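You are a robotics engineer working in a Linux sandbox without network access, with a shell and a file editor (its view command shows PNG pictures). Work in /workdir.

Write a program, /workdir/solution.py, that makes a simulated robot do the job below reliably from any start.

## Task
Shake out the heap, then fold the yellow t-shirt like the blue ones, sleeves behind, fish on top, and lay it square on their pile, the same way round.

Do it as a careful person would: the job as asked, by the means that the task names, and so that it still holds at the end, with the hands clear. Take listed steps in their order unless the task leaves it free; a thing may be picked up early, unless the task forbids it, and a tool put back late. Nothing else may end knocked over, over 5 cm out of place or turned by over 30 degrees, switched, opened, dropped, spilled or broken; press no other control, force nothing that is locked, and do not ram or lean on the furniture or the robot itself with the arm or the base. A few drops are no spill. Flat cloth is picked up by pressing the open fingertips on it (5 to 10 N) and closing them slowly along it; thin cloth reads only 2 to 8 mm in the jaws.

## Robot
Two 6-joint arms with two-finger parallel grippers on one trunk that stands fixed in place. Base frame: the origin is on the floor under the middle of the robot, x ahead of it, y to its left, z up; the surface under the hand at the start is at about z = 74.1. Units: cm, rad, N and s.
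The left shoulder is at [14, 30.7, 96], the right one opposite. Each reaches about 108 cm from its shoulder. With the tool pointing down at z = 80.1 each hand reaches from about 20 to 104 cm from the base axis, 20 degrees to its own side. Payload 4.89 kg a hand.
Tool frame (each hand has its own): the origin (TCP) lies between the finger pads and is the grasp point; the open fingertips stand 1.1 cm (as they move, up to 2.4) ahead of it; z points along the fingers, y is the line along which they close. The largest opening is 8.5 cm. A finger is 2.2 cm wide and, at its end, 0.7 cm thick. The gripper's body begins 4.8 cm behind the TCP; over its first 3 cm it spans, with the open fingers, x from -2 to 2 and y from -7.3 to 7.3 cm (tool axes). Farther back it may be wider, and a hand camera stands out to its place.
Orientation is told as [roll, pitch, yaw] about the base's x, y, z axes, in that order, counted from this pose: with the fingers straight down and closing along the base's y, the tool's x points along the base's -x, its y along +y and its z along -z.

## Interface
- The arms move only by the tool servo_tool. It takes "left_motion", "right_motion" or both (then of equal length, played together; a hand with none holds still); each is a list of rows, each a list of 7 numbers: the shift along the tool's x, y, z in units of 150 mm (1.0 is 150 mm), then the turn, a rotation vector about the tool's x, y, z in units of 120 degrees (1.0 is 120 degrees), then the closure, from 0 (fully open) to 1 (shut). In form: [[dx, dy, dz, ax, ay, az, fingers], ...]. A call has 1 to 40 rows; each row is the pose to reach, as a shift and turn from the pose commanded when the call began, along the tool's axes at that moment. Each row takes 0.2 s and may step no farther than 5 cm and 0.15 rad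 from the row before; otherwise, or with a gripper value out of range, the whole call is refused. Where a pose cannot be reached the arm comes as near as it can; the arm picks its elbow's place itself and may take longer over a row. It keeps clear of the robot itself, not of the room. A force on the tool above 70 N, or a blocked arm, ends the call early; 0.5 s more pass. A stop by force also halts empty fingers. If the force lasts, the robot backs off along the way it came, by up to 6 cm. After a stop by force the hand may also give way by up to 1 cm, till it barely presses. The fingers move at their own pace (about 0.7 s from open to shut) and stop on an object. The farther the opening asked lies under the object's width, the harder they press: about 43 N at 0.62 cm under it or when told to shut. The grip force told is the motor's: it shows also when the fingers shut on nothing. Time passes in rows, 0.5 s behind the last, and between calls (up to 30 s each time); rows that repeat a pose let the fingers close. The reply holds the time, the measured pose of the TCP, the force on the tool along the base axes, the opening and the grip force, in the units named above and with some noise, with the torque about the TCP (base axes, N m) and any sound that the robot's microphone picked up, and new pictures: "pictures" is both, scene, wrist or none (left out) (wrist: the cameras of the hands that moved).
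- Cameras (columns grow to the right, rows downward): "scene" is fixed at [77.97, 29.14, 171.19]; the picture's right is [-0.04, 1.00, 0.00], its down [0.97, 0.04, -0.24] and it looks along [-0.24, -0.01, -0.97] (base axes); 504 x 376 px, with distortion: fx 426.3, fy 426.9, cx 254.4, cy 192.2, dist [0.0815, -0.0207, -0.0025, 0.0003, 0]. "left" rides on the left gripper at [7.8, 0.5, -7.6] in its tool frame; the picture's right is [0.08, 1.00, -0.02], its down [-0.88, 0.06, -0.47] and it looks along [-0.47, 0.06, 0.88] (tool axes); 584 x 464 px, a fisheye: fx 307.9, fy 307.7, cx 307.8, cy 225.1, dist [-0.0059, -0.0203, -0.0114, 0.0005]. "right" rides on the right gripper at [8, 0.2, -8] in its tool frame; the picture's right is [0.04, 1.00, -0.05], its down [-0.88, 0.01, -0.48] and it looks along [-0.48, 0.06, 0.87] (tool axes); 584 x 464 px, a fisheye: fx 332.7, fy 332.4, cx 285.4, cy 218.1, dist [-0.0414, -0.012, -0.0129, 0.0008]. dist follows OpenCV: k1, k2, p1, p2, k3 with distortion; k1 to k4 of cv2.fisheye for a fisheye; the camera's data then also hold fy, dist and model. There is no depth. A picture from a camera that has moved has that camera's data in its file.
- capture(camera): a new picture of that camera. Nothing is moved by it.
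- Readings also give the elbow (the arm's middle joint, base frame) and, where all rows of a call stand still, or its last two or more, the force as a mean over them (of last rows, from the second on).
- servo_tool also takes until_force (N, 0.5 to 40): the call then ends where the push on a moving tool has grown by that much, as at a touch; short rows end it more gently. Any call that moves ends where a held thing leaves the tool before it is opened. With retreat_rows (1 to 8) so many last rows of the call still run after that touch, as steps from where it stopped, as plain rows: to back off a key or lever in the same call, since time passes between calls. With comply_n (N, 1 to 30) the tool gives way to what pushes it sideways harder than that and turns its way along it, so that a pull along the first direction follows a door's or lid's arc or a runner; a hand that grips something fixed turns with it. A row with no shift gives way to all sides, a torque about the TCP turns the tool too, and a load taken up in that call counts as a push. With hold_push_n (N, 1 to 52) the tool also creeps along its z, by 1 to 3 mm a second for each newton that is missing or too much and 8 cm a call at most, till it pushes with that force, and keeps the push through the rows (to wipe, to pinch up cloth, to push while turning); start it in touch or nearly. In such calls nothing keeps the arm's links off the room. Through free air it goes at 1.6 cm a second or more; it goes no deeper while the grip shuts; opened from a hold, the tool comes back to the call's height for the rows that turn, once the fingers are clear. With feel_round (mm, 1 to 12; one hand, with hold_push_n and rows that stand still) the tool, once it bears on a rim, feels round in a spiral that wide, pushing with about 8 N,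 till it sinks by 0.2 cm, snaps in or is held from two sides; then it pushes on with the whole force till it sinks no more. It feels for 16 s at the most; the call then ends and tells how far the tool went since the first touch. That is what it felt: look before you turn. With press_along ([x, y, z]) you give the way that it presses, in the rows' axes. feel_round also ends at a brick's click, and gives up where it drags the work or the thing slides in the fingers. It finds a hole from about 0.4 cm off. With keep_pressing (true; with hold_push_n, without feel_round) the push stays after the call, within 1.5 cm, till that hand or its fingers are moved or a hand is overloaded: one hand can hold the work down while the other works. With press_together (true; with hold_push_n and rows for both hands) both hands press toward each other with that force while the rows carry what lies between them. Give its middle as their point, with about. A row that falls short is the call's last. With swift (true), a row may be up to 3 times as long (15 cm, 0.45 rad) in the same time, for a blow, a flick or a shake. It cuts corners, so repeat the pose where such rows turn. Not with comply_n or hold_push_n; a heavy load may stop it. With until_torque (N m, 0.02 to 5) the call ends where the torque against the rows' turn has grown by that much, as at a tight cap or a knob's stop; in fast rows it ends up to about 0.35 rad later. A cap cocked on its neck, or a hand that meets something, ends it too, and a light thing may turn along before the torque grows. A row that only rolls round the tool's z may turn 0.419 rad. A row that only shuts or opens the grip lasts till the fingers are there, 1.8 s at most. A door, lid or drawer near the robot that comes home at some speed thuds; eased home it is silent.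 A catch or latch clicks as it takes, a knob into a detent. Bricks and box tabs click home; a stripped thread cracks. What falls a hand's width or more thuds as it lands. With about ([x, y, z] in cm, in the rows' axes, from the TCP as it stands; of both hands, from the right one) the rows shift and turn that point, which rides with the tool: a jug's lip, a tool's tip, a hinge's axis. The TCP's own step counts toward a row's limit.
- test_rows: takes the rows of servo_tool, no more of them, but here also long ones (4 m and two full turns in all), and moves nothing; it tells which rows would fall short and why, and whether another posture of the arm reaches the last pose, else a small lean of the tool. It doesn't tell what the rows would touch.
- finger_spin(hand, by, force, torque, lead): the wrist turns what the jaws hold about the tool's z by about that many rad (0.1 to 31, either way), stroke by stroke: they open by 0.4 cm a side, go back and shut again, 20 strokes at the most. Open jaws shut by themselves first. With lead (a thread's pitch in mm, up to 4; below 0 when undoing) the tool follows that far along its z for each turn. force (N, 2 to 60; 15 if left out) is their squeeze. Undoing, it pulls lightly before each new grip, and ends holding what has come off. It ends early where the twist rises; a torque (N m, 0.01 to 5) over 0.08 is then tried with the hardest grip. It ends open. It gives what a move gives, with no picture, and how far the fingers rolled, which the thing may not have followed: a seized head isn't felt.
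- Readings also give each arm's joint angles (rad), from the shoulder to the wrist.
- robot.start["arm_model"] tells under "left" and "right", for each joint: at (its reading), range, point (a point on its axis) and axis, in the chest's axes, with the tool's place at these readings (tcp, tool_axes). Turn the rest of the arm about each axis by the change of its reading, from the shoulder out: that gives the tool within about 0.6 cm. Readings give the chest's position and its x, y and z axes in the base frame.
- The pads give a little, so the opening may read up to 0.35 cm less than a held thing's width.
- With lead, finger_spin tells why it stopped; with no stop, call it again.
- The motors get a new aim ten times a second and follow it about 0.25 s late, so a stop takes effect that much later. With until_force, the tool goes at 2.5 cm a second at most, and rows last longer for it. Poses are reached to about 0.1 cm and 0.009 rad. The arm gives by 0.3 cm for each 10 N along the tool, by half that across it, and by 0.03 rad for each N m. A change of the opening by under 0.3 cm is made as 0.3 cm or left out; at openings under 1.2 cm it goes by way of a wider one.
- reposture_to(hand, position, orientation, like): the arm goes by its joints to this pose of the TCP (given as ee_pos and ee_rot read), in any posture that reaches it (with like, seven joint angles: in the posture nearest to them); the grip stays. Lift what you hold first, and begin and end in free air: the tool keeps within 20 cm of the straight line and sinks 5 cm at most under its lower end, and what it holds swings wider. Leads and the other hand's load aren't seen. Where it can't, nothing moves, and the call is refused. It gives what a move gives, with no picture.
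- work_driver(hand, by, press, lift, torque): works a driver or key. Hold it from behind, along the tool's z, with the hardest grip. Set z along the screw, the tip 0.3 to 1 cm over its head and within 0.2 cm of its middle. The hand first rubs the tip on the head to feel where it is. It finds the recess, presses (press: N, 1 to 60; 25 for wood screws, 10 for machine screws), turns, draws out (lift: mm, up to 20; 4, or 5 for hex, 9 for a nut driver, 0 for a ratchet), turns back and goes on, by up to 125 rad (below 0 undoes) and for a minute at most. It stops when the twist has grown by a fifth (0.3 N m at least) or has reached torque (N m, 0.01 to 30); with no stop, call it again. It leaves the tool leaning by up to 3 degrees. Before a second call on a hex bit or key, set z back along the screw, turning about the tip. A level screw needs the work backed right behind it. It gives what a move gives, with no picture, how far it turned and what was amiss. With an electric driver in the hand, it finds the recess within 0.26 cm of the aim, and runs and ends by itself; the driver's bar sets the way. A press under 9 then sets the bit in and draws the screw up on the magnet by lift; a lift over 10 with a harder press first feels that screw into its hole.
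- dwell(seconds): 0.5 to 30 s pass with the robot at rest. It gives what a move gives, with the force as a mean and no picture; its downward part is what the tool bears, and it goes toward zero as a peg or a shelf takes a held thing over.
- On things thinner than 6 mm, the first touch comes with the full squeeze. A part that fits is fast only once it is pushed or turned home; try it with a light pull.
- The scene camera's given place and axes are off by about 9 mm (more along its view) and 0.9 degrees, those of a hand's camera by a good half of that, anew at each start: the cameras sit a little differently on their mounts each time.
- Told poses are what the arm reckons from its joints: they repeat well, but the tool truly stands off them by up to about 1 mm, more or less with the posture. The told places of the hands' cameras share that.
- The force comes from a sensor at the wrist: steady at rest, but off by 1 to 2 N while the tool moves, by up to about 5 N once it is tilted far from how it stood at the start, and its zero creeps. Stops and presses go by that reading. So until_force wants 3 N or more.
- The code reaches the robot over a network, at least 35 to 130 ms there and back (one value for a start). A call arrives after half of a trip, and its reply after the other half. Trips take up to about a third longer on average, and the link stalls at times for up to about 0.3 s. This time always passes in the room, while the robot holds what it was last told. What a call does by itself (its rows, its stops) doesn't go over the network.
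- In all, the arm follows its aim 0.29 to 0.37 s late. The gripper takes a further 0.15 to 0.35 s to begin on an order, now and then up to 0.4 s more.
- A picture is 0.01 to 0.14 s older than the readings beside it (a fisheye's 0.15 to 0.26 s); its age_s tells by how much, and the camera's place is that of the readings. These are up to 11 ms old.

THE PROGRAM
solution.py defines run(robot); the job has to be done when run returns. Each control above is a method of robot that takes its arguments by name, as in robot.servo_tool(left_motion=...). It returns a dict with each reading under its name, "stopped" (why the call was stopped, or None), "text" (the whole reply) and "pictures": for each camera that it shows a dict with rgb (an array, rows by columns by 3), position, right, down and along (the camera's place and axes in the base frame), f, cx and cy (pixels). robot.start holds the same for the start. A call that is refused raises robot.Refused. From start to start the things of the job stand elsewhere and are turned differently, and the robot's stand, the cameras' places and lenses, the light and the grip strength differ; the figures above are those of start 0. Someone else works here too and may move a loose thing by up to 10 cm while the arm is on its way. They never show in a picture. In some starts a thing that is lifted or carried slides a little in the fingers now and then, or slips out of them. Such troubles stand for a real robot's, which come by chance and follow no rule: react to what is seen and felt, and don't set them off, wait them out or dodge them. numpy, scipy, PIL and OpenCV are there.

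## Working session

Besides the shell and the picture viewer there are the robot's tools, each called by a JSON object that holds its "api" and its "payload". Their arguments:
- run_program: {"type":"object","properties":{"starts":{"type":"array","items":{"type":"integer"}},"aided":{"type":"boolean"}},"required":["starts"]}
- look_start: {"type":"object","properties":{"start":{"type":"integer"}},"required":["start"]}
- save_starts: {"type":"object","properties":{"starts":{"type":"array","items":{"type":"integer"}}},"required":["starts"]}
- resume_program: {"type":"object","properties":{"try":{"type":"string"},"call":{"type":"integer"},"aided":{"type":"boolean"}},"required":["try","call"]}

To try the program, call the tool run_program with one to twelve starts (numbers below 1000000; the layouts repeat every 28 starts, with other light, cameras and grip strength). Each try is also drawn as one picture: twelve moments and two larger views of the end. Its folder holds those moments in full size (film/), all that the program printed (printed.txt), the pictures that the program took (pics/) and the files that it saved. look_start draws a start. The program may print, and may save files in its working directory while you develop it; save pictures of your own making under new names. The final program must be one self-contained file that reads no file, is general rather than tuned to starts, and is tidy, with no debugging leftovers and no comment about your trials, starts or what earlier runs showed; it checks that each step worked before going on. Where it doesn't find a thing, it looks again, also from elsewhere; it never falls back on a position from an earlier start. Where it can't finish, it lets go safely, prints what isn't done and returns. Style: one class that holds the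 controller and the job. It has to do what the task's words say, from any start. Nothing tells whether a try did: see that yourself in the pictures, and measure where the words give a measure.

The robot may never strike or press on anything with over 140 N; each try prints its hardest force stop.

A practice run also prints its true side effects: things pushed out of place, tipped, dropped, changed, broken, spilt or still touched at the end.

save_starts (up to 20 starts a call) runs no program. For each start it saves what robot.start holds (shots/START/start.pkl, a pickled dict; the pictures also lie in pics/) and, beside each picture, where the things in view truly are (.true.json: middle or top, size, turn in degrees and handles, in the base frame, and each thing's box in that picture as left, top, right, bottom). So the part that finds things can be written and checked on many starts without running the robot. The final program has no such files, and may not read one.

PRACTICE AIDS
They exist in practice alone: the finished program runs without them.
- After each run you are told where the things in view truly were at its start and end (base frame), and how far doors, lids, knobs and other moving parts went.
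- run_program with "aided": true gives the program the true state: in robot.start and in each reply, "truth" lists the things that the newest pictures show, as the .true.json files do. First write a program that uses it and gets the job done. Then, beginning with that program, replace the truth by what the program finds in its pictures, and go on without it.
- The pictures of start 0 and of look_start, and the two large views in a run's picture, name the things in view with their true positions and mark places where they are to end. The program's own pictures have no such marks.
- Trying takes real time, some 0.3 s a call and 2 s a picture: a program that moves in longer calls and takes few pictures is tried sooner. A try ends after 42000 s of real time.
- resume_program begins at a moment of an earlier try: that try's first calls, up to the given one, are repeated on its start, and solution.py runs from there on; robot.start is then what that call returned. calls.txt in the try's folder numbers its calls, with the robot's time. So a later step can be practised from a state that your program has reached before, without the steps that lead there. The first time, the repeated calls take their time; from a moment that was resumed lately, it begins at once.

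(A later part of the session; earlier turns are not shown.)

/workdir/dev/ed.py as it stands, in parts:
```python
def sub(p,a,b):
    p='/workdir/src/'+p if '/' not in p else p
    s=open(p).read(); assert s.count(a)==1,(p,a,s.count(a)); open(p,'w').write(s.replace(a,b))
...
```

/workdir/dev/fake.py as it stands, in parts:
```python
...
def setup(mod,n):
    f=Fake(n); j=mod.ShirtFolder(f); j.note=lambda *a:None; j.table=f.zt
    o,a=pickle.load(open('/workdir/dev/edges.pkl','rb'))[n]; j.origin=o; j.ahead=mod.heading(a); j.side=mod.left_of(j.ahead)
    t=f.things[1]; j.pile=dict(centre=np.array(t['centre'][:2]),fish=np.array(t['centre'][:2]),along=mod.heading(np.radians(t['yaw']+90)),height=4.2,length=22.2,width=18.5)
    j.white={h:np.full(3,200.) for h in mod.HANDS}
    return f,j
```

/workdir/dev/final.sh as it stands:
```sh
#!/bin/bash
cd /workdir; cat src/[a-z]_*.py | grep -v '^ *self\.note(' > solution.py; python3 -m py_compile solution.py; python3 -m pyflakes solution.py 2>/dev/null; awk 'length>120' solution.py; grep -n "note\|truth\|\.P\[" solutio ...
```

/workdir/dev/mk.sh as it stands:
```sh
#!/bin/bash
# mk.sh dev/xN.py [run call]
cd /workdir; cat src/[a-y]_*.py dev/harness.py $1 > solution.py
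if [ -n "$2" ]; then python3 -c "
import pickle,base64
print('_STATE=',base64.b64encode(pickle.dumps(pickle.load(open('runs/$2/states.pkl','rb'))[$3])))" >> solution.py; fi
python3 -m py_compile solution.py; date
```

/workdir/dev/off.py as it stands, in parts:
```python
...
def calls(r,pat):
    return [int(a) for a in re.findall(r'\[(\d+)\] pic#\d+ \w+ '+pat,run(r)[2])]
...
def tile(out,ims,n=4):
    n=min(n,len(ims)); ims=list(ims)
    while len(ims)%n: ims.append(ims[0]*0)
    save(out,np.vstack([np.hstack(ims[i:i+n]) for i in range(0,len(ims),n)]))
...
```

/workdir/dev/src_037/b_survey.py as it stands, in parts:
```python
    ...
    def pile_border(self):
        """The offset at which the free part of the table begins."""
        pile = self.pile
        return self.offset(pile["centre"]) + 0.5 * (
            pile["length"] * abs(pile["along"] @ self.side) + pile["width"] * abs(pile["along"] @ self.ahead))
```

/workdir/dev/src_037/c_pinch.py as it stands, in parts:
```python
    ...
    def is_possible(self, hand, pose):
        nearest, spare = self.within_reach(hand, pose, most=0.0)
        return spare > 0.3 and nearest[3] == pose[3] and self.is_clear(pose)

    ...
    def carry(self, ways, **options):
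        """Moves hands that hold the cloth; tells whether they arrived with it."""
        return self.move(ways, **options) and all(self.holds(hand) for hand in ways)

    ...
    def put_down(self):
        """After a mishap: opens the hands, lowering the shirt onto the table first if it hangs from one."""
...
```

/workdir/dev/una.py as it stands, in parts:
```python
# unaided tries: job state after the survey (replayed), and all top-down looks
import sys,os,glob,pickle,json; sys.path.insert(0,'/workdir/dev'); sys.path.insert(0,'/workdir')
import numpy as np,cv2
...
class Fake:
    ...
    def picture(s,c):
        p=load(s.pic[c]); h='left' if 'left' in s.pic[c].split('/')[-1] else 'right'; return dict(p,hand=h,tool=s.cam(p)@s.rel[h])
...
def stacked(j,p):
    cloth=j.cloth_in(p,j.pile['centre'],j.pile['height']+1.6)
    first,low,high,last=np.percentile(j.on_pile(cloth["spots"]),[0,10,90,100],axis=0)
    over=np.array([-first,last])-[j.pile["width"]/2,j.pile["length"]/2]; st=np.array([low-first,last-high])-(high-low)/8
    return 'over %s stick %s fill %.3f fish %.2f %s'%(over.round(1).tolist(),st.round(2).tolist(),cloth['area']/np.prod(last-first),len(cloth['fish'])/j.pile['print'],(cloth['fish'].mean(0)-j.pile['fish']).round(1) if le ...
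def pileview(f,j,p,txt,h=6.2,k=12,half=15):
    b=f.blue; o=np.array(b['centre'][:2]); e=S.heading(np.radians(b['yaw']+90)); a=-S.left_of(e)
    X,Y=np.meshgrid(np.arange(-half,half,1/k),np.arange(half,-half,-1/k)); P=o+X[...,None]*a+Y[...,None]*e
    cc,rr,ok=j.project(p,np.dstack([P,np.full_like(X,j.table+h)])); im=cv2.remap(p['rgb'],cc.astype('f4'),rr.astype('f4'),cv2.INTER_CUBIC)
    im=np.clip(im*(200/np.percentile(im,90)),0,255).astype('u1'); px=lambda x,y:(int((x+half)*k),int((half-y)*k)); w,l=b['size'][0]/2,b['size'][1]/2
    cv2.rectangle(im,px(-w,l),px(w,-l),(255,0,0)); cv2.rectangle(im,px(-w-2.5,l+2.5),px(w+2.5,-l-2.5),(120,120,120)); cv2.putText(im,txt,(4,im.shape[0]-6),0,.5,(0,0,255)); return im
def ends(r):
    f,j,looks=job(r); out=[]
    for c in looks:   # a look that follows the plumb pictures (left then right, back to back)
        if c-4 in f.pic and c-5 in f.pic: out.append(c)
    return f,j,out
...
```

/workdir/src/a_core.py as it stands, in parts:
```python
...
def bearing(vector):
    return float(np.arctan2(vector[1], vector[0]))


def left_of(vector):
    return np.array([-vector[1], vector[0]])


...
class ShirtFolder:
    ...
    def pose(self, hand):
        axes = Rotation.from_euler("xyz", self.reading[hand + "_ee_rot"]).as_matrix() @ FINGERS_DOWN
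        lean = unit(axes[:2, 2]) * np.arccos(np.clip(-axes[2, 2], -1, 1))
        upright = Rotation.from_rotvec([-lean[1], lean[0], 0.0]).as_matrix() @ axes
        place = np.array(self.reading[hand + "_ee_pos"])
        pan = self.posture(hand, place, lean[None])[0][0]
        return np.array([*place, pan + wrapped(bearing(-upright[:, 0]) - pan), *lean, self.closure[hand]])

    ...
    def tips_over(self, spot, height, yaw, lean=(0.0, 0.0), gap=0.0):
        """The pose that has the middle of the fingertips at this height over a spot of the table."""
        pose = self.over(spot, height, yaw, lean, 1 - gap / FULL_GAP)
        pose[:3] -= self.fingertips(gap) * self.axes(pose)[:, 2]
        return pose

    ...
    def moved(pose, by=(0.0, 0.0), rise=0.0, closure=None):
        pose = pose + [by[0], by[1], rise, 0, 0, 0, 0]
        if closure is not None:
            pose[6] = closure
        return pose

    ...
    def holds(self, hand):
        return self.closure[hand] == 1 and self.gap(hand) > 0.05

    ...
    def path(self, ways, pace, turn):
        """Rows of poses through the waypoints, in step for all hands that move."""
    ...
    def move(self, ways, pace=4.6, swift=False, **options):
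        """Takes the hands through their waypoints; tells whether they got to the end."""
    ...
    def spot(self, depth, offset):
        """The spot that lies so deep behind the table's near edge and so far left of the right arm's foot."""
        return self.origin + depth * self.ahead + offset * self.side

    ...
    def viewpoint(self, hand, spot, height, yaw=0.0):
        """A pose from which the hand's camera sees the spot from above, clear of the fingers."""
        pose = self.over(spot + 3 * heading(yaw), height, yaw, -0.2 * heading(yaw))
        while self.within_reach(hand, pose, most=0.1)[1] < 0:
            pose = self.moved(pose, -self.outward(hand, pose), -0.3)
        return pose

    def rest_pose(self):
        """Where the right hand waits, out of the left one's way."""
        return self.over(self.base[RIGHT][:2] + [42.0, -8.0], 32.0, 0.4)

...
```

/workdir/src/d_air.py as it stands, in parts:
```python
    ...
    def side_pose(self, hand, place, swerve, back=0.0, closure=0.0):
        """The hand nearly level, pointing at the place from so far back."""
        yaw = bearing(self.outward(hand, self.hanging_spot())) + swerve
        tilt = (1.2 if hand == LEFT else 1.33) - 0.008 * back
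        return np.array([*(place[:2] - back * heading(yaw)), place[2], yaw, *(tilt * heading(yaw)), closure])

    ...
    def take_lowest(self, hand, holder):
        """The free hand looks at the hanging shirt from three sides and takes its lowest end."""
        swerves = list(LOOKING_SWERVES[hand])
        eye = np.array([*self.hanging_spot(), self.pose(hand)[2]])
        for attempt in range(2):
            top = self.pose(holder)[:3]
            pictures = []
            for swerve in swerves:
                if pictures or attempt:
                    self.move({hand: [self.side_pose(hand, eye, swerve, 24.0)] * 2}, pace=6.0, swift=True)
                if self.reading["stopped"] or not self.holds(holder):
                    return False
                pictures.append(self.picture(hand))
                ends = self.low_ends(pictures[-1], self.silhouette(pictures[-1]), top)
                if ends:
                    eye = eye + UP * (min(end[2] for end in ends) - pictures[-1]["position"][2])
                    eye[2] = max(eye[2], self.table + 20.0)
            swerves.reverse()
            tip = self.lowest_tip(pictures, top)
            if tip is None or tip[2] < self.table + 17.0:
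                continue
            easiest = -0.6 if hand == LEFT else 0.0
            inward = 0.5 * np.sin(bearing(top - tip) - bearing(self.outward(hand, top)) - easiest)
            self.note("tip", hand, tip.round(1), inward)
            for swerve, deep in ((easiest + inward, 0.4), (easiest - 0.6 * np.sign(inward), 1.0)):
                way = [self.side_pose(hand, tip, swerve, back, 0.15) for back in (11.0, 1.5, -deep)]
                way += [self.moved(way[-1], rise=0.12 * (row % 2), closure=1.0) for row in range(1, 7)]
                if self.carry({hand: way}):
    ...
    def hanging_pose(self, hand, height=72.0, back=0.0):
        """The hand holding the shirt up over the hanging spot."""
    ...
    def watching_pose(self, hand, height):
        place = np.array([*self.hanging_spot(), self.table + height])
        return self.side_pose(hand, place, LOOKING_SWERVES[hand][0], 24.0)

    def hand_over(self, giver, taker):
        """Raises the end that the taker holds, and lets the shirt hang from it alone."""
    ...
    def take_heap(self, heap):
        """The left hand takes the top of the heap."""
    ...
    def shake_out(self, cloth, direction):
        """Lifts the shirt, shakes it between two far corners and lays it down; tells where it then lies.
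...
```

```bash
cd /workdir; cat > /tmp/e.py <<'EOF'
import sys; sys.path.insert(0,'/workdir/dev')
from ed import *
sub('d_air.py','''                way = [self.side_pose(hand, eye, swerve, 24.0)] * 2
                if (pictures or attempt) and not self.move({hand: way}, pace=6.0, swift=True):
                    return False
''','''                if pictures or attempt:
                    self.move({hand: [self.side_pose(hand, eye, swerve, 24.0)] * 2}, pace=6.0, swift=True)
                if self.reading["stopped"] or not self.holds(holder):
                    return False
''')
sub('d_air.py','''                    eye[2] = max(eye[2], self.table + 20.0)
                if not self.holds(holder):
                    return False
''','''                    eye[2] = max(eye[2], self.table + 20.0)
''')
EOF
python3 /tmp/e.py; dev/final.sh; grep -n "def take_lowest" -A36 src/d_air.py; grep -n "def leeway" -A75 src/f_fold.py | cut -c1-130
```

```text
1195 solution.py
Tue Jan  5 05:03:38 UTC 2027
61:    def take_lowest(self, hand, holder):
62-        """The free hand looks at the hanging shirt from three sides and takes its lowest end."""
63-        swerves = list(LOOKING_SWERVES[hand])
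64-        eye = np.array([*self.hanging_spot(), self.pose(hand)[2]])
65-        for attempt in range(2):
66-            top = self.pose(holder)[:3]
67-            pictures = []
68-            for swerve in swerves:
69-                if pictures or attempt:
70-                    self.move({hand: [self.side_pose(hand, eye, swerve, 24.0)] * 2}, pace=6.0, swift=True)
71-                if self.reading["stopped"] or not self.holds(holder):
72-                    return False
73-                pictures.append(self.picture(hand))
74-                ends = self.low_ends(pictures[-1], self.silhouette(pictures[-1]), top)
75-                if ends:
76-                    eye = eye + UP * (min(end[2] for end in ends) - pictures[-1]["position"][2])
77-                    eye[2] = max(eye[2], self.table + 20.0)
78-            swerves.reverse()
79-            tip = self.lowest_tip(pictures, top)
80-            if tip is None or tip[2] < self.table + 17.0:
81-                continue
82-            easiest = -0.6 if hand == LEFT else 0.0
83-            inward = 0.5 * np.sin(bearing(top - tip) - bearing(self.outward(hand, top)) - easiest)
84-            self.note("tip", hand, tip.round(1), inward)
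85-            for swerve, deep in ((easiest + inward, 0.4), (easiest - 0.6 * np.sign(inward), 1.0)):
86-                way = [self.side_pose(hand, tip, swerve, back, 0.15) for back in (11.0, 1.5, -deep)]
87-                way += [self.moved(way[-1], rise=0.12 * (row % 2), closure=1.0) for row in range(1, 7)]
88-                if self.carry({hand: way}):
89-                    return self.holds(holder)
90-                if not self.move({hand: self.side_pose(hand, tip, swerve, 14.0)}):
91-                    return False
92-        return False
93-
94-    def hanging_pose(self, hand, height=72.0, back=0.0):
95-        """The hand holding the shirt up over the hanging spot."""
96-        spot = self.hanging_spot()
97-        toward = self.outward(hand, spot)
170:    def leeway(self):
171-        """Grows from 0 to 1: while there is time to do better, a fold has to keep well within the measures."""
172-        return min(self.patience_spent(), 1.0) ** 2
173-
174-    def pat_smooth(self, cloth):
175-        """Pats down the highest lumps of the stacked shirt's front; tells whether it then lies smooth."""
176-        spots, heights = self.relief()
177-        front = ((cKDTree(cloth["spots"]).query(spots)[0] < 0.3) & (cKDTree(cloth["outline"]).query(spots)[0] > 1.4)
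178-                 & (self.on_pile(spots)[..., 1] < self.pile["length"] / 3))
179-        way = []
180-        for _ in range(6):
181-            lump = spots[front][np.argmax(heights[front])]
182-            heights[np.linalg.norm(spots - lump, axis=2) < 3.5] = 0.0
183-            way += [self.tips_over(lump, self.pile["height"] + height, bearing(self.pile["along"]), gap=2.0)
184-                    for height in (7.0, 1.3, 1.2, 7.0)]
185-        if not self.move({LEFT: way}):
186-            self.put_down()
187-        slopes = np.hypot(*np.gradient(self.relief()[1], CELL))[front]
188-        self.note("SMOOTH", np.mean(slopes > 0.58))
189-        return np.mean(slopes > 0.58) < 0.125 + 0.1 * self.leeway()
190-
191-    def lies_square(self, cloth):
192-        """Whether the shirt covers the pile edge to edge, with nothing sticking out and its fish on top."""
193-        leeway = self.leeway()
194-        first, low, high, last = np.percentile(self.on_pile(cloth["spots"]), [0, 10, 90, 100], axis=0)
195-        overhang = np.array([-first, last]) - [self.pile["width"] / 2, self.pile["length"] / 2]
196-        sticking_out = np.array([low - first, last - high]) - (high - low) / 8
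197-        bare = cKDTree(cloth["outline"]).query(cloth["blue"])[0].max(initial=0.0)
198-        self.note("STACKED", overhang.round(1).tolist(), sticking_out.round(1).tolist(), "fill", round(cloth["area"] / np.prod
199-        allowed = np.array([[0.85, 0.85], [0.85, 1.4]]) + 0.6 * leeway  # the last is the collar, over the shoulders
200-        return (np.abs([*overhang, overhang.sum(0)]).max() < 1.8 + 0.6 * leeway and (sticking_out < allowed).all()
201-                and cloth["area"] > (0.88 - 0.05 * leeway) * np.prod(last - first) and bare < 4.0
202-                and len(cloth["fish"]) > 0.55 * self.pile["print"]
203-                and distance(cloth["fish"].mean(0), self.pile["fish"]) < 3.5)
204-
205-    def finish(self):
206-        """Checks the stacked shirt, smooths it and checks it again; tells whether it is neat."""
207-        place = self.pile["centre"], self.pile["height"] + 1.6
208-        cloth = self.find_cloth(*place)
209-        return self.lies_square(cloth) and self.pat_smooth(cloth) and self.lies_square(self.find_cloth(*place))
210-
211-    def fold_and_stack(self, cloth, frame):
212-        """Folds the open shirt onto the pile; tells whether it got there."""
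213-        self.fold_sides(cloth, frame)
214-        for _ in range(3):
215-            self.locate_pile()
216-            cloth = self.find_cloth(placed(frame, NAPE / 2), 1.0)
217-            if not self.is_strip(cloth, frame):
218-                break
219-            length = self.take_shoulders(cloth, frame)
220-            if length:
221-                return self.drape(length)
222-            self.put_down()
223-        return False
224-
225-    def run(self):
226-        try:
227-            self.survey()
228-            near = self.spot(28.0, self.pile_border() + 20.0)
229-            while self.patience_spent() < 1.0:
230-                if self.fold_and_stack(*self.spread_out(near)) and self.finish():
231-                    print("The yellow t-shirt lies folded on the pile.")
232-                    return
233-                self.put_down()
234-            print("Not done: the yellow t-shirt does not lie neatly folded on the pile.")
235-        except (RuntimeError, self.robot.Refused) as trouble:
236-            if self.pile:
237-                self.put_down()
238-            print(f"Not done: the yellow t-shirt is not folded and stacked, as {trouble}.")
```

```bash
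cd /workdir; cat > dev/t20.py <<'EOF'
from off import *
from fake import setup
np.set_printoptions(precision=2,suppress=True)
for n in map(int,sys.argv[1:]) if sys.argv[1:] else range(28):
    f,j=setup(S,n); j.picture=lambda h:dict(position=j.pose(h)[:3]); j.silhouette=lambda p:None; j.low_ends=lambda *a:[]
    j.lowest_tip=lambda P,top:top-[0,0,44.]
    def look(near,h=0):
        j.move({'left':[j.viewpoint('left',near,44.,S.bearing(j.ahead))]*3,'right':[j.rest_pose()]*3}); return dict(centre=near)
    j.find_cloth=look; r=[]
    for where in (j.pile['centre'],j.pile['centre']-8*j.side,j.spot(25,j.pile_border()+20)):
        look(where); near=j.shake_out(dict(centre=where),None); look(near)
    # failures
    for holder in S.HANDS:
        j.take_heap(dict(centre=j.pile['centre'])); j.carry({'left':[j.moved(j.pose('left'),rise=22.),j.hanging_pose('left')]}); j.move({'right':j.watching_pose('right',35.)})
        if holder=='right': r.append(j.take_lowest('right','left')); r.append(j.hand_over('left','right'))
        look(j.put_down())
    look(j.pile['centre'])
    for q in ([7,7],[-7,7],[7,-9],[-7,-9]):
        lump=j.pile['centre']+np.array(q)@[S.left_of(j.pile['along']),j.pile['along']]
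        p=[j.tips_over(lump,j.pile['height']+h,S.bearing(j.pile['along']),gap=2.) for h in (7,1.2,7)]; r.append(j.is_possible('left',p[1])); j.move({'left':p})
    print(n,all(r),sorted(set((w,str(d)) for w,d in f.warn if set(d)&{'near','shoulder','left short','right short'})))
EOF
(python3 dev/t20.py $(seq 0 13) > /tmp/a.txt 2>&1 &  python3 dev/t20.py $(seq 14 27) > /tmp/b.txt 2>&1; wait); cat /tmp/a.txt /tmp/b.txt | cut -c1-400
```

```text
0 True []
1 True []
2 False []
3 True []
4 True []
5 True []
6 True []
7 False []
8 True []
9 False []
10 True []
11 True []
12 True []
13 True []
14 True []
15 True []
16 False []
17 True []
18 False []
19 True []
20 True []
21 True []
22 True []
23 True []
24 True []
25 True []
26 True []
27 True []
```

```bash
cd /workdir; sed -e "s/r.append(j.is_possible('left',p\[1\]))/w=j.within_reach('left',p[1]); r.append((round(float(np.linalg.norm(w[0][4:6])),2),round(float(w[1]),1),j.is_clear(w[0])))/; s/print(n,all(r)/print(n,r/" dev/t20.py > dev/t21.py; python3 dev/t21.py 2 7 9 16 18; cat > dev/t22.py <<'EOF'
from off import *
from fake import setup
f,j=setup(S,15); j.find_cloth=lambda near,h=0:dict(centre=near); j.move({'right':j.rest_pose()}); j.take_heap(dict(centre=j.pile['centre']))
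j.move({'left':[j.moved(j.pose('left'),rise=22.),j.hanging_pose('left')],'right':[j.watching_pose('right',35.)]*2}); print(f.warn)
EOF
python3 dev/t22.py; dev/mk.sh dev/x3.py; python3 dev/t10.py 2>&1 | grep -v "^ *\[\[(" | grep "^ " | cut -c1-250; dev/final.sh
```

```text
2 [True, True, (0.0, 3.1, True), (0.09, 0.2, True), (0.0, 18.2, True), (0.0, 11.9, True)] []
7 [True, True, (0.0, 1.7, True), (0.11, 0.1, True), (0.0, 17.2, True), (0.0, 11.8, True)] []
9 [True, True, (0.0, 9.8, True), (0.08, 0.1, True), (0.0, 17.8, True), (0.0, 4.9, True)] []
16 [True, True, (0.0, 2.7, True), (0.03, 0.0, True), (0.0, 18.5, True), (0.0, 14.3, True)] []
18 [True, True, (0.0, 11.1, True), (0.02, 0.1, True), (0.0, 19.7, True), (0.0, 6.9, True)] []
[('<module>', {'near': -1.1})]
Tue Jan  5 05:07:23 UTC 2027
     [[-8.0], True] []
     [[-8.0], True] []
     [[-8.0], True] []
     [[-8.0], True] []
     [[-8.0], True] []
     [[-8.0], True] []
     [[-8.0], True] [('<module>', {'left jump': 0.46})]
     [[-8.0], True] []
     [[-8.0], True] []
     [[-8.0], True] [('over_pile<drape', {'near': 1.3})]
     [[-8.0], True] [('release_collar<drape', {'near': 1.9})]
     [[-8.0], True] []
     [[-8.0], True] []
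     [[-8.0], True] []
     [[-8.0], True] []
     [[-8.0], True] []
     [[-8.0], True] []
     [[-8.0], True] []
     [[-8.0], True] [('over_pile<drape', {'near': 1.5})]
     [[-8.0], True] []
     [[-8.0], True] []
     [[-8.0], True] []
     [[-8.0], True] []
     [[-8.0], True] []
     [[-8.0], True] []
     [[-8.0], True] []
     [[-8.0], True] []
     [[-8.0], True] [('pinch<lay_by_shoulders', {'shoulder': 5.1}), ('pinch<lay_by_shoulders', {'shoulder': 5.4}), ('let_go<lay_by_shoulders', {'shoulder': 5.0}), ('drape<<module>', {'shoulder': 2.8})]
1195 solution.py
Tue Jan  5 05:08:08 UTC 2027
```

```bash
cd /workdir; cp solution.py dev/solution_038.py; rm -rf dev/src_038; cp -r src dev/src_038; grep -c "note\|truth" solution.py; df -h /workdir | tail -1
```

```text
0
/dev/vda        252G  4.2G   77G   6% /
```

{"api": "run_program", "payload": {"starts": [112,114,116,119,121,122,124,127,130,133,137,139]}}

```text
start 112: the program ran to its end; ended at 670 s after 310 calls; force stops 0; side effects: none; picture: runs/038_start112/film.png
truly, at the start (base frame, cm): yellow t-shirt middle [72.0, 29.4, 76.9], its own corners (two of the hem, then the upper outer ends) [[82.2, 30.1, 74.3], [78.3, 23.8, 74.3], [75.3, 19.5, 75.5], [69.3, 35.0, 74.2]], the middle of its top edge [68.4, 25.2, 76.1], 21% lying open; folded blue t-shirt middle [71.6, 5.4, 77.2], turned -90.0 degrees; folded blue t-shirt middle [72.6, 5.6, 75.1], turned -93.0 degrees
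truly, at the end (base frame, cm): yellow t-shirt middle [70.9, 5.4, 79.6], its own corners (two of the hem, then the upper outer ends) [[78.9, 9.0, 78.4], [78.8, 1.8, 78.6], [73.7, 9.3, 79.9], [74.7, 1.7, 79.7]], the middle of its top edge [82.6, 4.7, 78.4], 27% lying open; folded blue t-shirt middle [71.6, 5.4, 77.2], turned -90.0 degrees; folded blue t-shirt middle [72.6, 5.6, 75.1], turned -93.0 degrees
The yellow t-shirt lies folded on the pile.

start 114: the program ran to its end; ended at 358 s after 178 calls; force stops 0; side effects: none; picture: runs/038_start114/film.png
truly, at the start (base frame, cm): yellow t-shirt middle [75.1, 14.9, 77.4], its own corners (two of the hem, then the upper outer ends) [[68.4, 16.4, 74.2], [73.9, 15.2, 74.2], [75.9, 5.2, 74.1], [71.1, 24.2, 74.6]], the middle of its top edge [83.9, 12.5, 74.2], 20% lying open; folded blue t-shirt middle [62.3, -20.4, 77.1], turned -114.0 degrees; folded blue t-shirt middle [63.2, -20.8, 75.0], turned -116.0 degrees; sewing basket middle [95.7, -27.9, 77.5], turned 74.0 degrees
truly, at the end (base frame, cm): yellow t-shirt middle [62.0, -19.6, 79.5], its own corners (two of the hem, then the upper outer ends) [[72.3, -18.9, 79.0], [68.2, -25.1, 78.7], [66.2, -18.3, 80.1], [63.0, -24.1, 79.5]], the middle of its top edge [72.5, -24.9, 78.3], 29% lying open; folded blue t-shirt middle [62.3, -20.4, 77.1], turned -114.0 degrees; folded blue t-shirt middle [63.2, -20.8, 75.0], turned -116.0 degrees
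The yellow t-shirt lies folded on the pile.

start 116: the program ran to its end; ended at 499 s after 234 calls; force stops 0; side effects: none; picture: runs/038_start116/film.png
truly, at the start (base frame, cm): yellow t-shirt middle [70.5, 37.9, 77.6], its own corners (two of the hem, then the upper outer ends) [[63.8, 34.7, 74.7], [69.4, 33.3, 74.7], [74.8, 28.7, 74.6], [63.2, 44.4, 75.1]], the middle of its top edge [79.9, 37.6, 74.7], 19% lying open; folded blue t-shirt middle [70.6, -1.6, 77.7], turned -88.0 degrees; folded blue t-shirt middle [71.6, -1.4, 75.5], turned -91.0 degrees
truly, at the end (base frame, cm): yellow t-shirt middle [69.8, -1.1, 80.1], its own corners (two of the hem, then the upper outer ends) [[78.1, 4.5, 79.2], [76.6, -3.3, 78.8], [72.6, 1.3, 80.3], [69.8, -2.9, 80.3]], the middle of its top edge [81.1, -1.1, 79.0], 26% lying open; folded blue t-shirt middle [70.6, -1.6, 77.7], turned -88.0 degrees; folded blue t-shirt middle [71.6, -1.4, 75.5], turned -91.0 degrees
The yellow t-shirt lies folded on the pile.

start 119: the program ran to its end; ended at 1472 s after 584 calls; force stops 0; side effects: none; picture: runs/038_start119/film.png
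truly, at the start (base frame, cm): yellow t-shirt middle [80.9, 24.4, 77.0], its own corners (two of the hem, then the upper outer ends) [[76.6, 19.6, 74.4], [80.0, 24.7, 74.4], [82.2, 34.2, 74.4], [85.7, 20.5, 74.4]], the middle of its top edge [81.2, 31.2, 77.6], 21% lying open; folded blue t-shirt middle [71.8, -11.5, 77.4], turned -109.0 degrees; folded blue t-shirt middle [72.7, -12.0, 75.3], turned -112.0 degrees
truly, at the end (base frame, cm): yellow t-shirt middle [71.5, -11.5, 79.8], its own corners (two of the hem, then the upper outer ends) [[80.0, -14.9, 78.6], [76.1, -20.4, 79.8], [76.8, -7.6, 80.3], [72.0, -14.3, 78.9]], the middle of its top edge [82.3, -13.9, 78.6], 27% lying open; folded blue t-shirt middle [71.8, -11.5, 77.4], turned -109.0 degrees; folded blue t-shirt middle [72.7, -12.0, 75.3], turned -112.0 degrees
The yellow t-shirt lies folded on the pile.

start 121: the program ran to its end; ended at 305 s after 151 calls; force stops 0; side effects: none; picture: runs/038_start121/film.png
truly, at the start (base frame, cm): yellow t-shirt middle [73.7, 24.2, 77.7], its own corners (two of the hem, then the upper outer ends) [[71.4, 19.4, 75.2], [70.8, 25.4, 75.1], [74.3, 33.5, 75.1], [79.1, 20.5, 75.1]], the middle of its top edge [77.8, 30.7, 77.2], 20% lying open; folded blue t-shirt middle [68.5, -13.4, 78.1], turned -70.0 degrees; folded blue t-shirt middle [69.3, -12.9, 76.0], turned -73.0 degrees
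truly, at the end (base frame, cm): yellow t-shirt middle [68.6, -13.2, 80.4], its own corners (two of the hem, then the upper outer ends) [[74.7, -9.1, 79.3], [75.7, -14.8, 79.3], [68.7, -8.2, 80.8], [70.1, -13.6, 79.9]], the middle of its top edge [80.0, -10.1, 79.2], 28% lying open; folded blue t-shirt middle [68.5, -13.4, 78.1], turned -70.0 degrees; folded blue t-shirt middle [69.3, -12.9, 76.0], turned -73.0 degrees
The yellow t-shirt lies folded on the pile.

start 122: the program ran to its end; ended at 479 s after 210 calls; force stops 0; side effects: none; picture: runs/038_start122/film.png
truly, at the start (base frame, cm): yellow t-shirt middle [77.4, 26.9, 76.2], its own corners (two of the hem, then the upper outer ends) [[81.1, 24.3, 73.2], [80.1, 29.8, 73.3], [79.2, 38.6, 74.5], [86.4, 25.4, 74.5]], the middle of its top edge [71.7, 30.1, 77.8], 17% lying open; folded blue t-shirt middle [68.3, -2.5, 76.2], turned -127.0 degrees; folded blue t-shirt middle [69.3, -2.3, 74.1], turned -130.0 degrees
truly, at the end (base frame, cm): yellow t-shirt middle [67.9, -2.3, 78.5], its own corners (two of the hem, then the upper outer ends) [[74.5, -6.5, 77.7], [71.3, -10.4, 77.4], [72.7, -1.0, 78.8], [70.3, -2.6, 78.4]], the middle of its top edge [76.5, -9.7, 78.0], 28% lying open; folded blue t-shirt middle [68.3, -2.5, 76.2], turned -127.0 degrees; folded blue t-shirt middle [69.3, -2.3, 74.1], turned -130.0 degrees
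The yellow t-shirt lies folded on the pile.

start 124: the program ran to its end; ended at 1803 s after 821 calls; force stops 0; side effects: none; picture: runs/038_start124/film.png
truly, at the start (base frame, cm): yellow t-shirt middle [71.7, 40.8, 77.4], its own corners (two of the hem, then the upper outer ends) [[77.8, 37.3, 73.9], [76.7, 45.4, 73.9], [68.1, 38.5, 73.9], [77.6, 32.6, 74.3]], the middle of its top edge [72.5, 39.0, 74.8], 19% lying open; folded blue t-shirt middle [59.4, 8.7, 76.9], turned -112.0 degrees; folded blue t-shirt middle [60.3, 9.2, 74.8], turned -114.0 degrees
truly, at the end (base frame, cm): yellow t-shirt middle [58.4, 9.3, 79.2], its own corners (two of the hem, then the upper outer ends) [[67.3, 7.5, 78.6], [64.7, 3.6, 78.5], [61.8, 11.7, 79.2], [60.9, 6.3, 78.4]], the middle of its top edge [68.9, 4.6, 78.1], 27% lying open; folded blue t-shirt middle [59.4, 8.7, 76.9], turned -112.0 degrees; folded blue t-shirt middle [60.3, 9.2, 74.8], turned -114.0 degrees
The yellow t-shirt lies folded on the pile.

start 127: the program ran to its end; ended at 512 s after 243 calls; force stops 0; side effects: none; picture: runs/038_start127/film.png
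truly, at the start (base frame, cm): yellow t-shirt middle [64.0, 32.8, 76.9], its own corners (two of the hem, then the upper outer ends) [[63.9, 28.9, 73.6], [61.6, 34.2, 73.7], [61.1, 42.3, 73.6], [70.2, 30.1, 73.6]], the middle of its top edge [63.2, 36.5, 78.8], 18% lying open; folded blue t-shirt middle [60.6, -2.5, 76.6], turned -94.0 degrees; folded blue t-shirt middle [61.6, -2.4, 74.5], turned -97.0 degrees
truly, at the end (base frame, cm): yellow t-shirt middle [59.5, -2.7, 78.9], its own corners (two of the hem, then the upper outer ends) [[64.9, -1.5, 77.8], [65.0, -6.8, 77.8], [61.3, -1.1, 79.1], [62.3, -5.3, 78.8]], the middle of its top edge [71.1, -4.2, 77.8], 29% lying open; folded blue t-shirt middle [60.6, -2.5, 76.6], turned -94.0 degrees; folded blue t-shirt middle [61.6, -2.4, 74.5], turned -97.0 degrees
truly, parts that move: second window handle turns from 0 (shut) to 90 (open) degrees: 0 at the start, 0 to 0 on the way, 0 at the end
The yellow t-shirt lies folded on the pile.

start 130: the program ran to its end; ended at 327 s after 160 calls; force stops 0; side effects: none; picture: runs/038_start130/film.png
truly, at the start (base frame, cm): yellow t-shirt middle [75.4, 28.0, 77.2], its own corners (two of the hem, then the upper outer ends) [[82.3, 27.3, 74.0], [76.7, 28.0, 74.0], [73.6, 37.6, 73.9], [80.5, 19.3, 74.4]], the middle of its top edge [66.5, 29.5, 74.0], 21% lying open; folded blue t-shirt middle [75.7, -1.3, 77.0], turned -62.0 degrees; folded blue t-shirt middle [76.3, -0.8, 74.8], turned -65.0 degrees
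truly, at the end (base frame, cm): yellow t-shirt middle [75.0, -1.0, 79.2], its own corners (two of the hem, then the upper outer ends) [[80.8, 6.3, 78.8], [82.8, 0.9, 78.7], [76.8, 3.8, 79.7], [77.6, -3.0, 78.9]], the middle of its top edge [86.1, 3.2, 78.1], 29% lying open; folded blue t-shirt middle [75.7, -1.3, 77.0], turned -62.0 degrees; folded blue t-shirt middle [76.3, -0.8, 74.8], turned -65.0 degrees
The yellow t-shirt lies folded on the pile.

start 133: the program ran to its end; ended at 397 s after 178 calls; force stops 0; side effects: none; picture: runs/038_start133/film.png
truly, at the start (base frame, cm): yellow t-shirt middle [74.1, 36.5, 76.3], its own corners (two of the hem, then the upper outer ends) [[74.3, 42.7, 73.3], [73.7, 36.6, 73.2], [76.7, 30.5, 73.2], [67.2, 39.9, 73.2]], the middle of its top edge [75.6, 30.0, 75.7], 20% lying open; folded blue t-shirt middle [62.0, 11.3, 76.2], turned -116.0 degrees; folded blue t-shirt middle [63.0, 11.6, 74.1], turned -118.0 degrees
truly, at the end (base frame, cm): yellow t-shirt middle [61.3, 11.6, 78.6], its own corners (two of the hem, then the upper outer ends) [[68.4, 9.8, 77.4], [66.8, 3.4, 77.4], [65.1, 12.5, 79.0], [61.8, 7.2, 78.4]], the middle of its top edge [71.0, 6.3, 77.4], 28% lying open; folded blue t-shirt middle [62.0, 11.3, 76.2], turned -116.0 degrees; folded blue t-shirt middle [63.0, 11.6, 74.1], turned -118.0 degrees
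The yellow t-shirt lies folded on the pile.

start 137: the program ran to its end; ended at 747 s after 367 calls; force stops 0; side effects: none; picture: runs/038_start137/film.png
truly, at the start (base frame, cm): yellow t-shirt middle [70.0, 29.9, 78.7], its own corners (two of the hem, then the upper outer ends) [[72.7, 25.1, 75.0], [69.4, 28.8, 75.0], [73.7, 33.0, 75.0], [78.1, 27.2, 78.8]], the middle of its top edge [66.5, 35.4, 75.2], 18% lying open; folded blue t-shirt middle [66.1, -0.8, 78.0], turned -111.0 degrees; folded blue t-shirt middle [66.9, -0.4, 75.9], turned -114.0 degrees
truly, at the end (base frame, cm): yellow t-shirt middle [64.6, -0.2, 80.4], its own corners (two of the hem, then the upper outer ends) [[73.3, -2.6, 80.1], [71.4, -4.9, 80.3], [68.9, 2.2, 80.9], [66.9, -2.3, 79.7]], the middle of its top edge [75.5, -4.2, 79.5], 28% lying open; folded blue t-shirt middle [66.1, -0.8, 78.0], turned -111.0 degrees; folded blue t-shirt middle [66.9, -0.4, 75.9], turned -114.0 degrees
truly, parts that move: second window handle turns from 0 (shut) to 90 (open) degrees: 0 at the start, 0 to 0 on the way, 0 at the end
The yellow t-shirt lies folded on the pile.

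start 139: the program ran to its end; ended at 2698 s after 1160 calls; force stops 0; side effects: none; picture: runs/038_start139/film.png
truly, at the start (base frame, cm): yellow t-shirt middle [58.8, 43.0, 77.9], its own corners (two of the hem, then the upper outer ends) [[52.5, 42.4, 74.8], [63.7, 44.1, 74.8], [67.1, 41.3, 74.8], [60.2, 46.1, 75.4]], the middle of its top edge [66.7, 46.0, 77.4], 17% lying open; folded blue t-shirt middle [58.9, 13.4, 77.8], turned -111.0 degrees; folded blue t-shirt middle [59.6, 13.8, 75.7], turned -113.0 degrees
truly, at the end (base frame, cm): yellow t-shirt middle [58.1, 13.7, 80.2], its own corners (two of the hem, then the upper outer ends) [[65.2, 12.3, 79.4], [62.2, 6.9, 79.0], [60.1, 15.2, 80.9], [60.4, 9.6, 80.5]], the middle of its top edge [68.9, 8.9, 79.0], 27% lying open; folded blue t-shirt middle [58.9, 13.4, 77.8], turned -111.0 degrees; folded blue t-shirt middle [59.6, 13.8, 75.7], turned -113.0 degrees
truly, parts that move: second window handle turns from 0 (shut) to 90 (open) degrees: 0 at the start, 0 to 0 on the way, 0 at the end
The yellow t-shirt lies folded on the pile.
```

{"api": "save_starts", "payload": {"starts": [112,114,116,119,121,122,124,127,130,133,137,139]}}

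```text
shots/112: start.pkl, pics/000_scene.true.json, pics/000_right.true.json, pics/000_left.true.json
shots/114: start.pkl, pics/000_scene.true.json, pics/000_right.true.json, pics/000_left.true.json
shots/116: start.pkl, pics/000_scene.true.json, pics/000_right.true.json, pics/000_left.true.json
shots/119: start.pkl, pics/000_scene.true.json, pics/000_right.true.json, pics/000_left.true.json
shots/121: start.pkl, pics/000_scene.true.json, pics/000_right.true.json, pics/000_left.true.json
shots/122: start.pkl, pics/000_scene.true.json, pics/000_right.true.json, pics/000_left.true.json
shots/124: start.pkl, pics/000_scene.true.json, pics/000_right.true.json, pics/000_left.true.json
shots/127: start.pkl, pics/000_scene.true.json, pics/000_right.true.json, pics/000_left.true.json
shots/130: start.pkl, pics/000_scene.true.json, pics/000_right.true.json, pics/000_left.true.json
shots/133: start.pkl, pics/000_scene.true.json, pics/000_right.true.json, pics/000_left.true.json
shots/137: start.pkl, pics/000_scene.true.json, pics/000_right.true.json, pics/000_left.true.json
shots/139: start.pkl, pics/000_scene.true.json, pics/000_right.true.json, pics/000_left.true.json
```

```bash
cd /workdir; ls runs/038_start121 runs/038_start121/film; tail -24 runs/038_start121/calls.txt
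```

```text
runs/038_start121:
calls.txt
film
film.png
pics
printed.txt
solution.py

runs/038_start121/film:
00_0s.png
01_18s.png
02_38s.png
03_55s.png
04_78s.png
05_96s.png
06_124s.png
07_152s.png
08_187s.png
09_221s.png
10_264s.png
11_305s.png
128 269.5 s servo_tool
129 272.8 s servo_tool
130 276.5 s servo_tool
131 276.6 s capture
132 278.8 s servo_tool
133 278.8 s capture
134 280.4 s servo_tool
135 280.4 s capture
136 282.1 s servo_tool
137 282.2 s capture
138 283.9 s servo_tool
139 284.0 s capture
140 293.7 s servo_tool
141 295.0 s servo_tool
142 296.5 s servo_tool
143 296.6 s capture
144 298.1 s servo_tool
145 298.2 s capture
146 299.9 s servo_tool
147 299.9 s capture
148 301.7 s servo_tool
149 301.7 s capture
150 305.0 s servo_tool
151 305.1 s capture
```

```bash
cd /workdir; cat > dev/ue.py <<'EOF'
# ue.py NNN [all]: final look of each unaided try (or all rejected folds)
from una import *
ims=[]
for d in sorted(glob.glob('/workdir/runs/'+sys.argv[1]+'*')):
    r=d.split('/')[-1]; f,j,cs=ends(r); n=len(f.calls)
    for c in (cs[:-1] if sys.argv[2:] else [n]):
        p=f.picture(c); pat=c+2 in f.pic and c+4 in f.pic and c+6 in f.pic and c+8 in f.pic
        print(r[9:],c,'t%d'%f.calls[c-1][0],'folds',len(cs),'patted'*pat,stacked(j,p)); ims.append(pileview(f,j,p,f'{r} c{c}',k=12))
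tile('/workdir/v/a.png',ims,4)
EOF
python3 dev/ue.py 038
```

```text
112 310 t670 folds 2  over [[0.4, 0.1], [0.0, 1.1]] stick [[0.43, 0.23], [0.23, 1.03]] fill 0.915 fish 1.04 [2.1 0.6]
114 178 t357 folds 1  over [[-0.1, 0.1], [0.8, 0.5]] stick [[0.37, 0.41], [0.34, 0.85]] fill 0.923 fish 0.91 [ 1.3 -0.5]
116 234 t499 folds 2  over [[0.2, -0.3], [0.0, 0.9]] stick [[0.59, 0.36], [0.28, 1.29]] fill 0.892 fish 0.97 [1.1 0.4]
119 584 t1472 folds 2  over [[0.4, -0.4], [-0.1, 0.6]] stick [[0.74, 0.28], [0.43, 1.1]] fill 0.902 fish 1.00 [1.9 0.1]
121 151 t305 folds 1  over [[0.8, -1.1], [0.3, 1.7]] stick [[0.67, 0.28], [0.34, 1.03]] fill 0.907 fish 0.81 [2.6 0.7]
122 210 t479 folds 1  over [[0.7, -0.6], [-0.5, 0.5]] stick [[0.59, 0.24], [0.22, 1.05]] fill 0.907 fish 0.83 [ 1. -1.]
124 821 t1802 folds 6  over [[-0.1, 0.7], [0.4, -0.3]] stick [[0.31, 0.39], [0.94, 0.5]] fill 0.902 fish 0.98 [ 0.4 -0.4]
127 243 t511 folds 2  over [[1.2, 0.1], [-0.2, 0.3]] stick [[0.67, 0.32], [0.12, 0.82]] fill 0.921 fish 0.92 [1.5 0.3]
130 160 t326 folds 1  over [[0.3, 0.0], [0.9, 0.8]] stick [[0.72, 0.33], [0.52, 0.92]] fill 0.894 fish 0.94 [1.6 0.6]
133 178 t396 folds 1  over [[0.5, -0.2], [0.6, -0.4]] stick [[0.43, 0.29], [0.59, 1.09]] fill 0.900 fish 0.66 [0.9 0.6]
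137 367 t746 folds 1  over [[0.1, 1.2], [0.5, 0.0]] stick [[0.33, 0.41], [0.81, 1.38]] fill 0.886 fish 0.80 [ 0.1 -1.2]
139 1160 t2698 folds 6  over [[0.4, -0.0], [-0.2, 0.8]] stick [[0.71, 0.77], [0.35, 1.12]] fill 0.883 fish 0.64 [ 1.2 -0.4]
```

View /workdir/v/a.png

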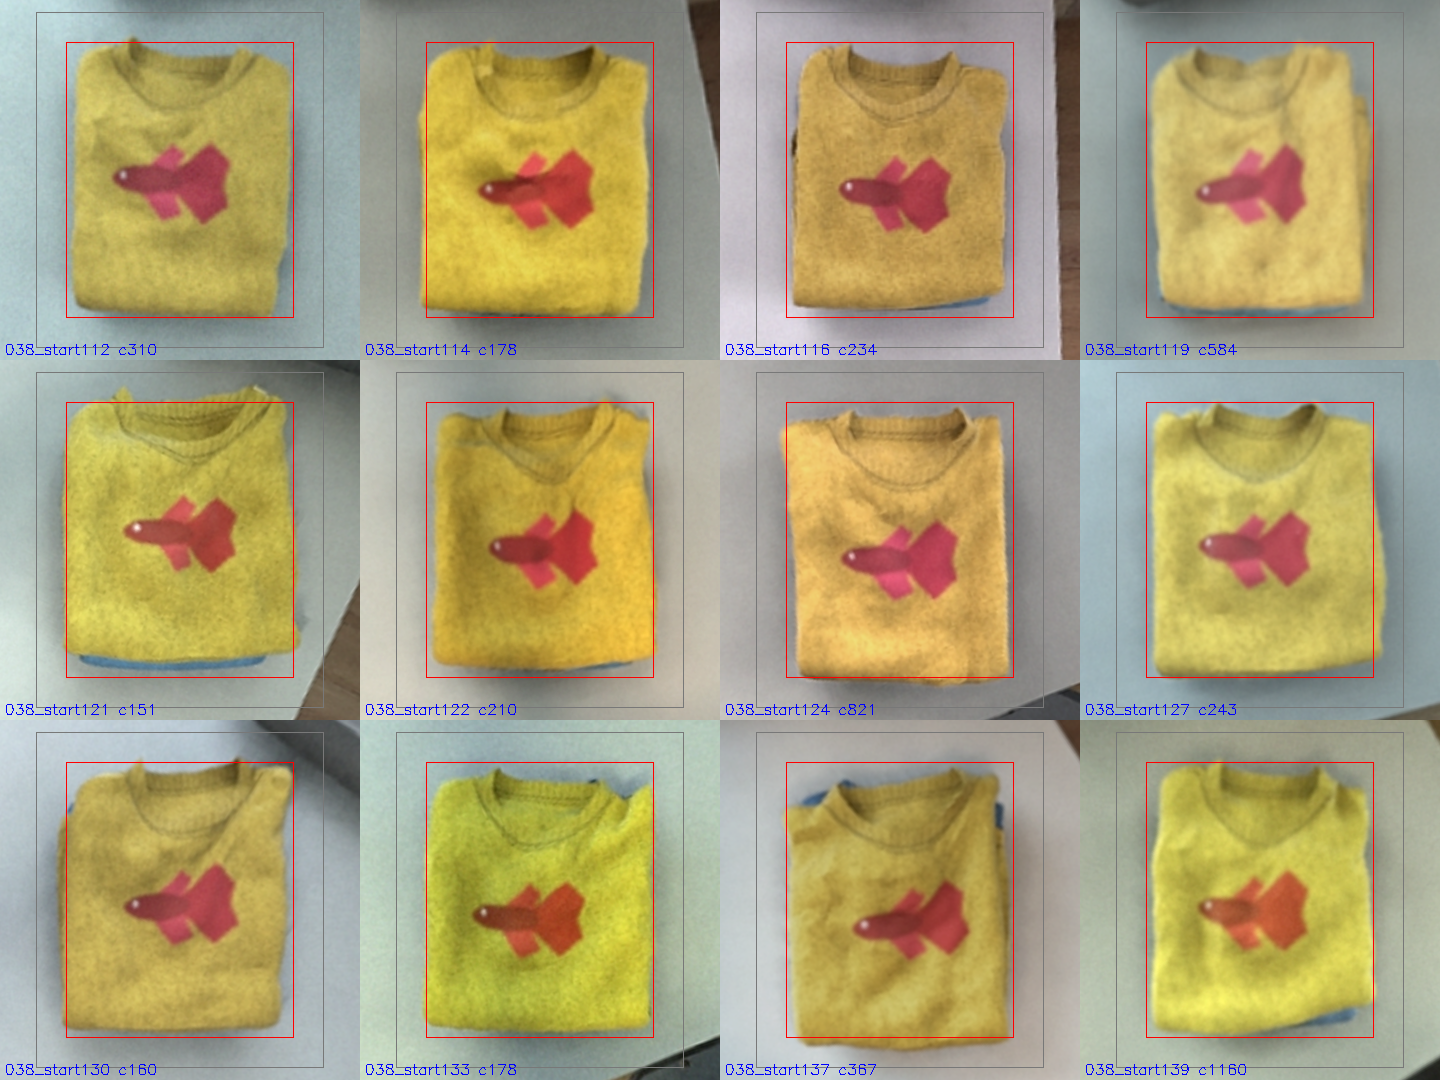

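```bash
cd /workdir; cp v/a.png v/ends038.png; python3 dev/ue.py 038 all
```

```text
112 172 t389 folds 2  over [[-0.2, 0.7], [1.2, 0.9]] stick [[0.45, 0.43], [1.05, 1.23]] fill 0.876 fish 0.94 [1.5 1.2]
116 126 t268 folds 2  over [[0.1, -0.5], [-0.2, 0.9]] stick [[0.19, 0.16], [0.51, 1.45]] fill 0.899 fish 1.03 [1.2 1.6]
119 410 t1065 folds 2  over [[2.7, 0.9], [0.4, 1.3]] stick [[2.44, 0.36], [0.23, 1.87]] fill 0.816 fish 0.93 [ 2.  -0.9]
124 113 t244 folds 6  over [[0.5, -1.4], [0.1, 2.2]] stick [[1.13, 0.65], [0.91, 1.72]] fill 0.832 fish 0.95 [ 3.2 -0.4]
124 241 t533 folds 6  over [[2.1, 0.8], [0.7, -0.2]] stick [[1.57, 0.44], [0.36, 1.15]] fill 0.862 fish 0.95 [0.6 0.6]
124 367 t829 folds 6  over [[0.9, 0.2], [-0.7, 0.5]] stick [[0.76, 0.28], [1.13, 1.21]] fill 0.855 fish 1.00 [ 1.3 -0.9]
124 453 t1026 folds 6  over [[0.5, -1.0], [0.3, 1.7]] stick [[0.65, 0.49], [0.42, 1.56]] fill 0.876 fish 1.06 [1.7 0.6]
124 633 t1404 folds 6 patted over [[0.7, 0.4], [0.4, 1.1]] stick [[0.41, 0.35], [0.52, 1.5]] fill 0.892 fish 1.00 [ 0.7 -1.7]
127 129 t281 folds 2  over [[-1.2, -0.1], [-0.5, -1.0]] stick [[0.53, 0.2], [0.69, 0.85]] fill 0.882 fish 0.71 [ 1.5 -0.3]
139 172 t382 folds 6  over [[1.1, 1.0], [1.6, 1.1]] stick [[0.68, 0.11], [1.12, 1.68]] fill 0.858 fish 0.48 [ 1.2 -1.9]
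139 296 t655 folds 6  over [[0.8, 0.9], [-0.1, 0.7]] stick [[0.87, 0.51], [0.84, 1.26]] fill 0.861 fish 0.69 [2.4 0.3]
139 494 t1126 folds 6  over [[0.6, 1.3], [-0.4, 1.4]] stick [[0.36, 0.3], [0.79, 1.34]] fill 0.884 fish 0.65 [1.7 0.2]
139 704 t1623 folds 6  over [[2.1, -0.9], [0.5, 0.5]] stick [[1.0, 0.32], [0.65, 1.26]] fill 0.874 fish 0.41 [ 1.6 -2.2]
139 833 t1923 folds 6  over [[1.6, 0.1], [0.3, 0.7]] stick [[0.84, 0.39], [0.84, 1.89]] fill 0.841 fish 0.52 [1.4 1.1]
```

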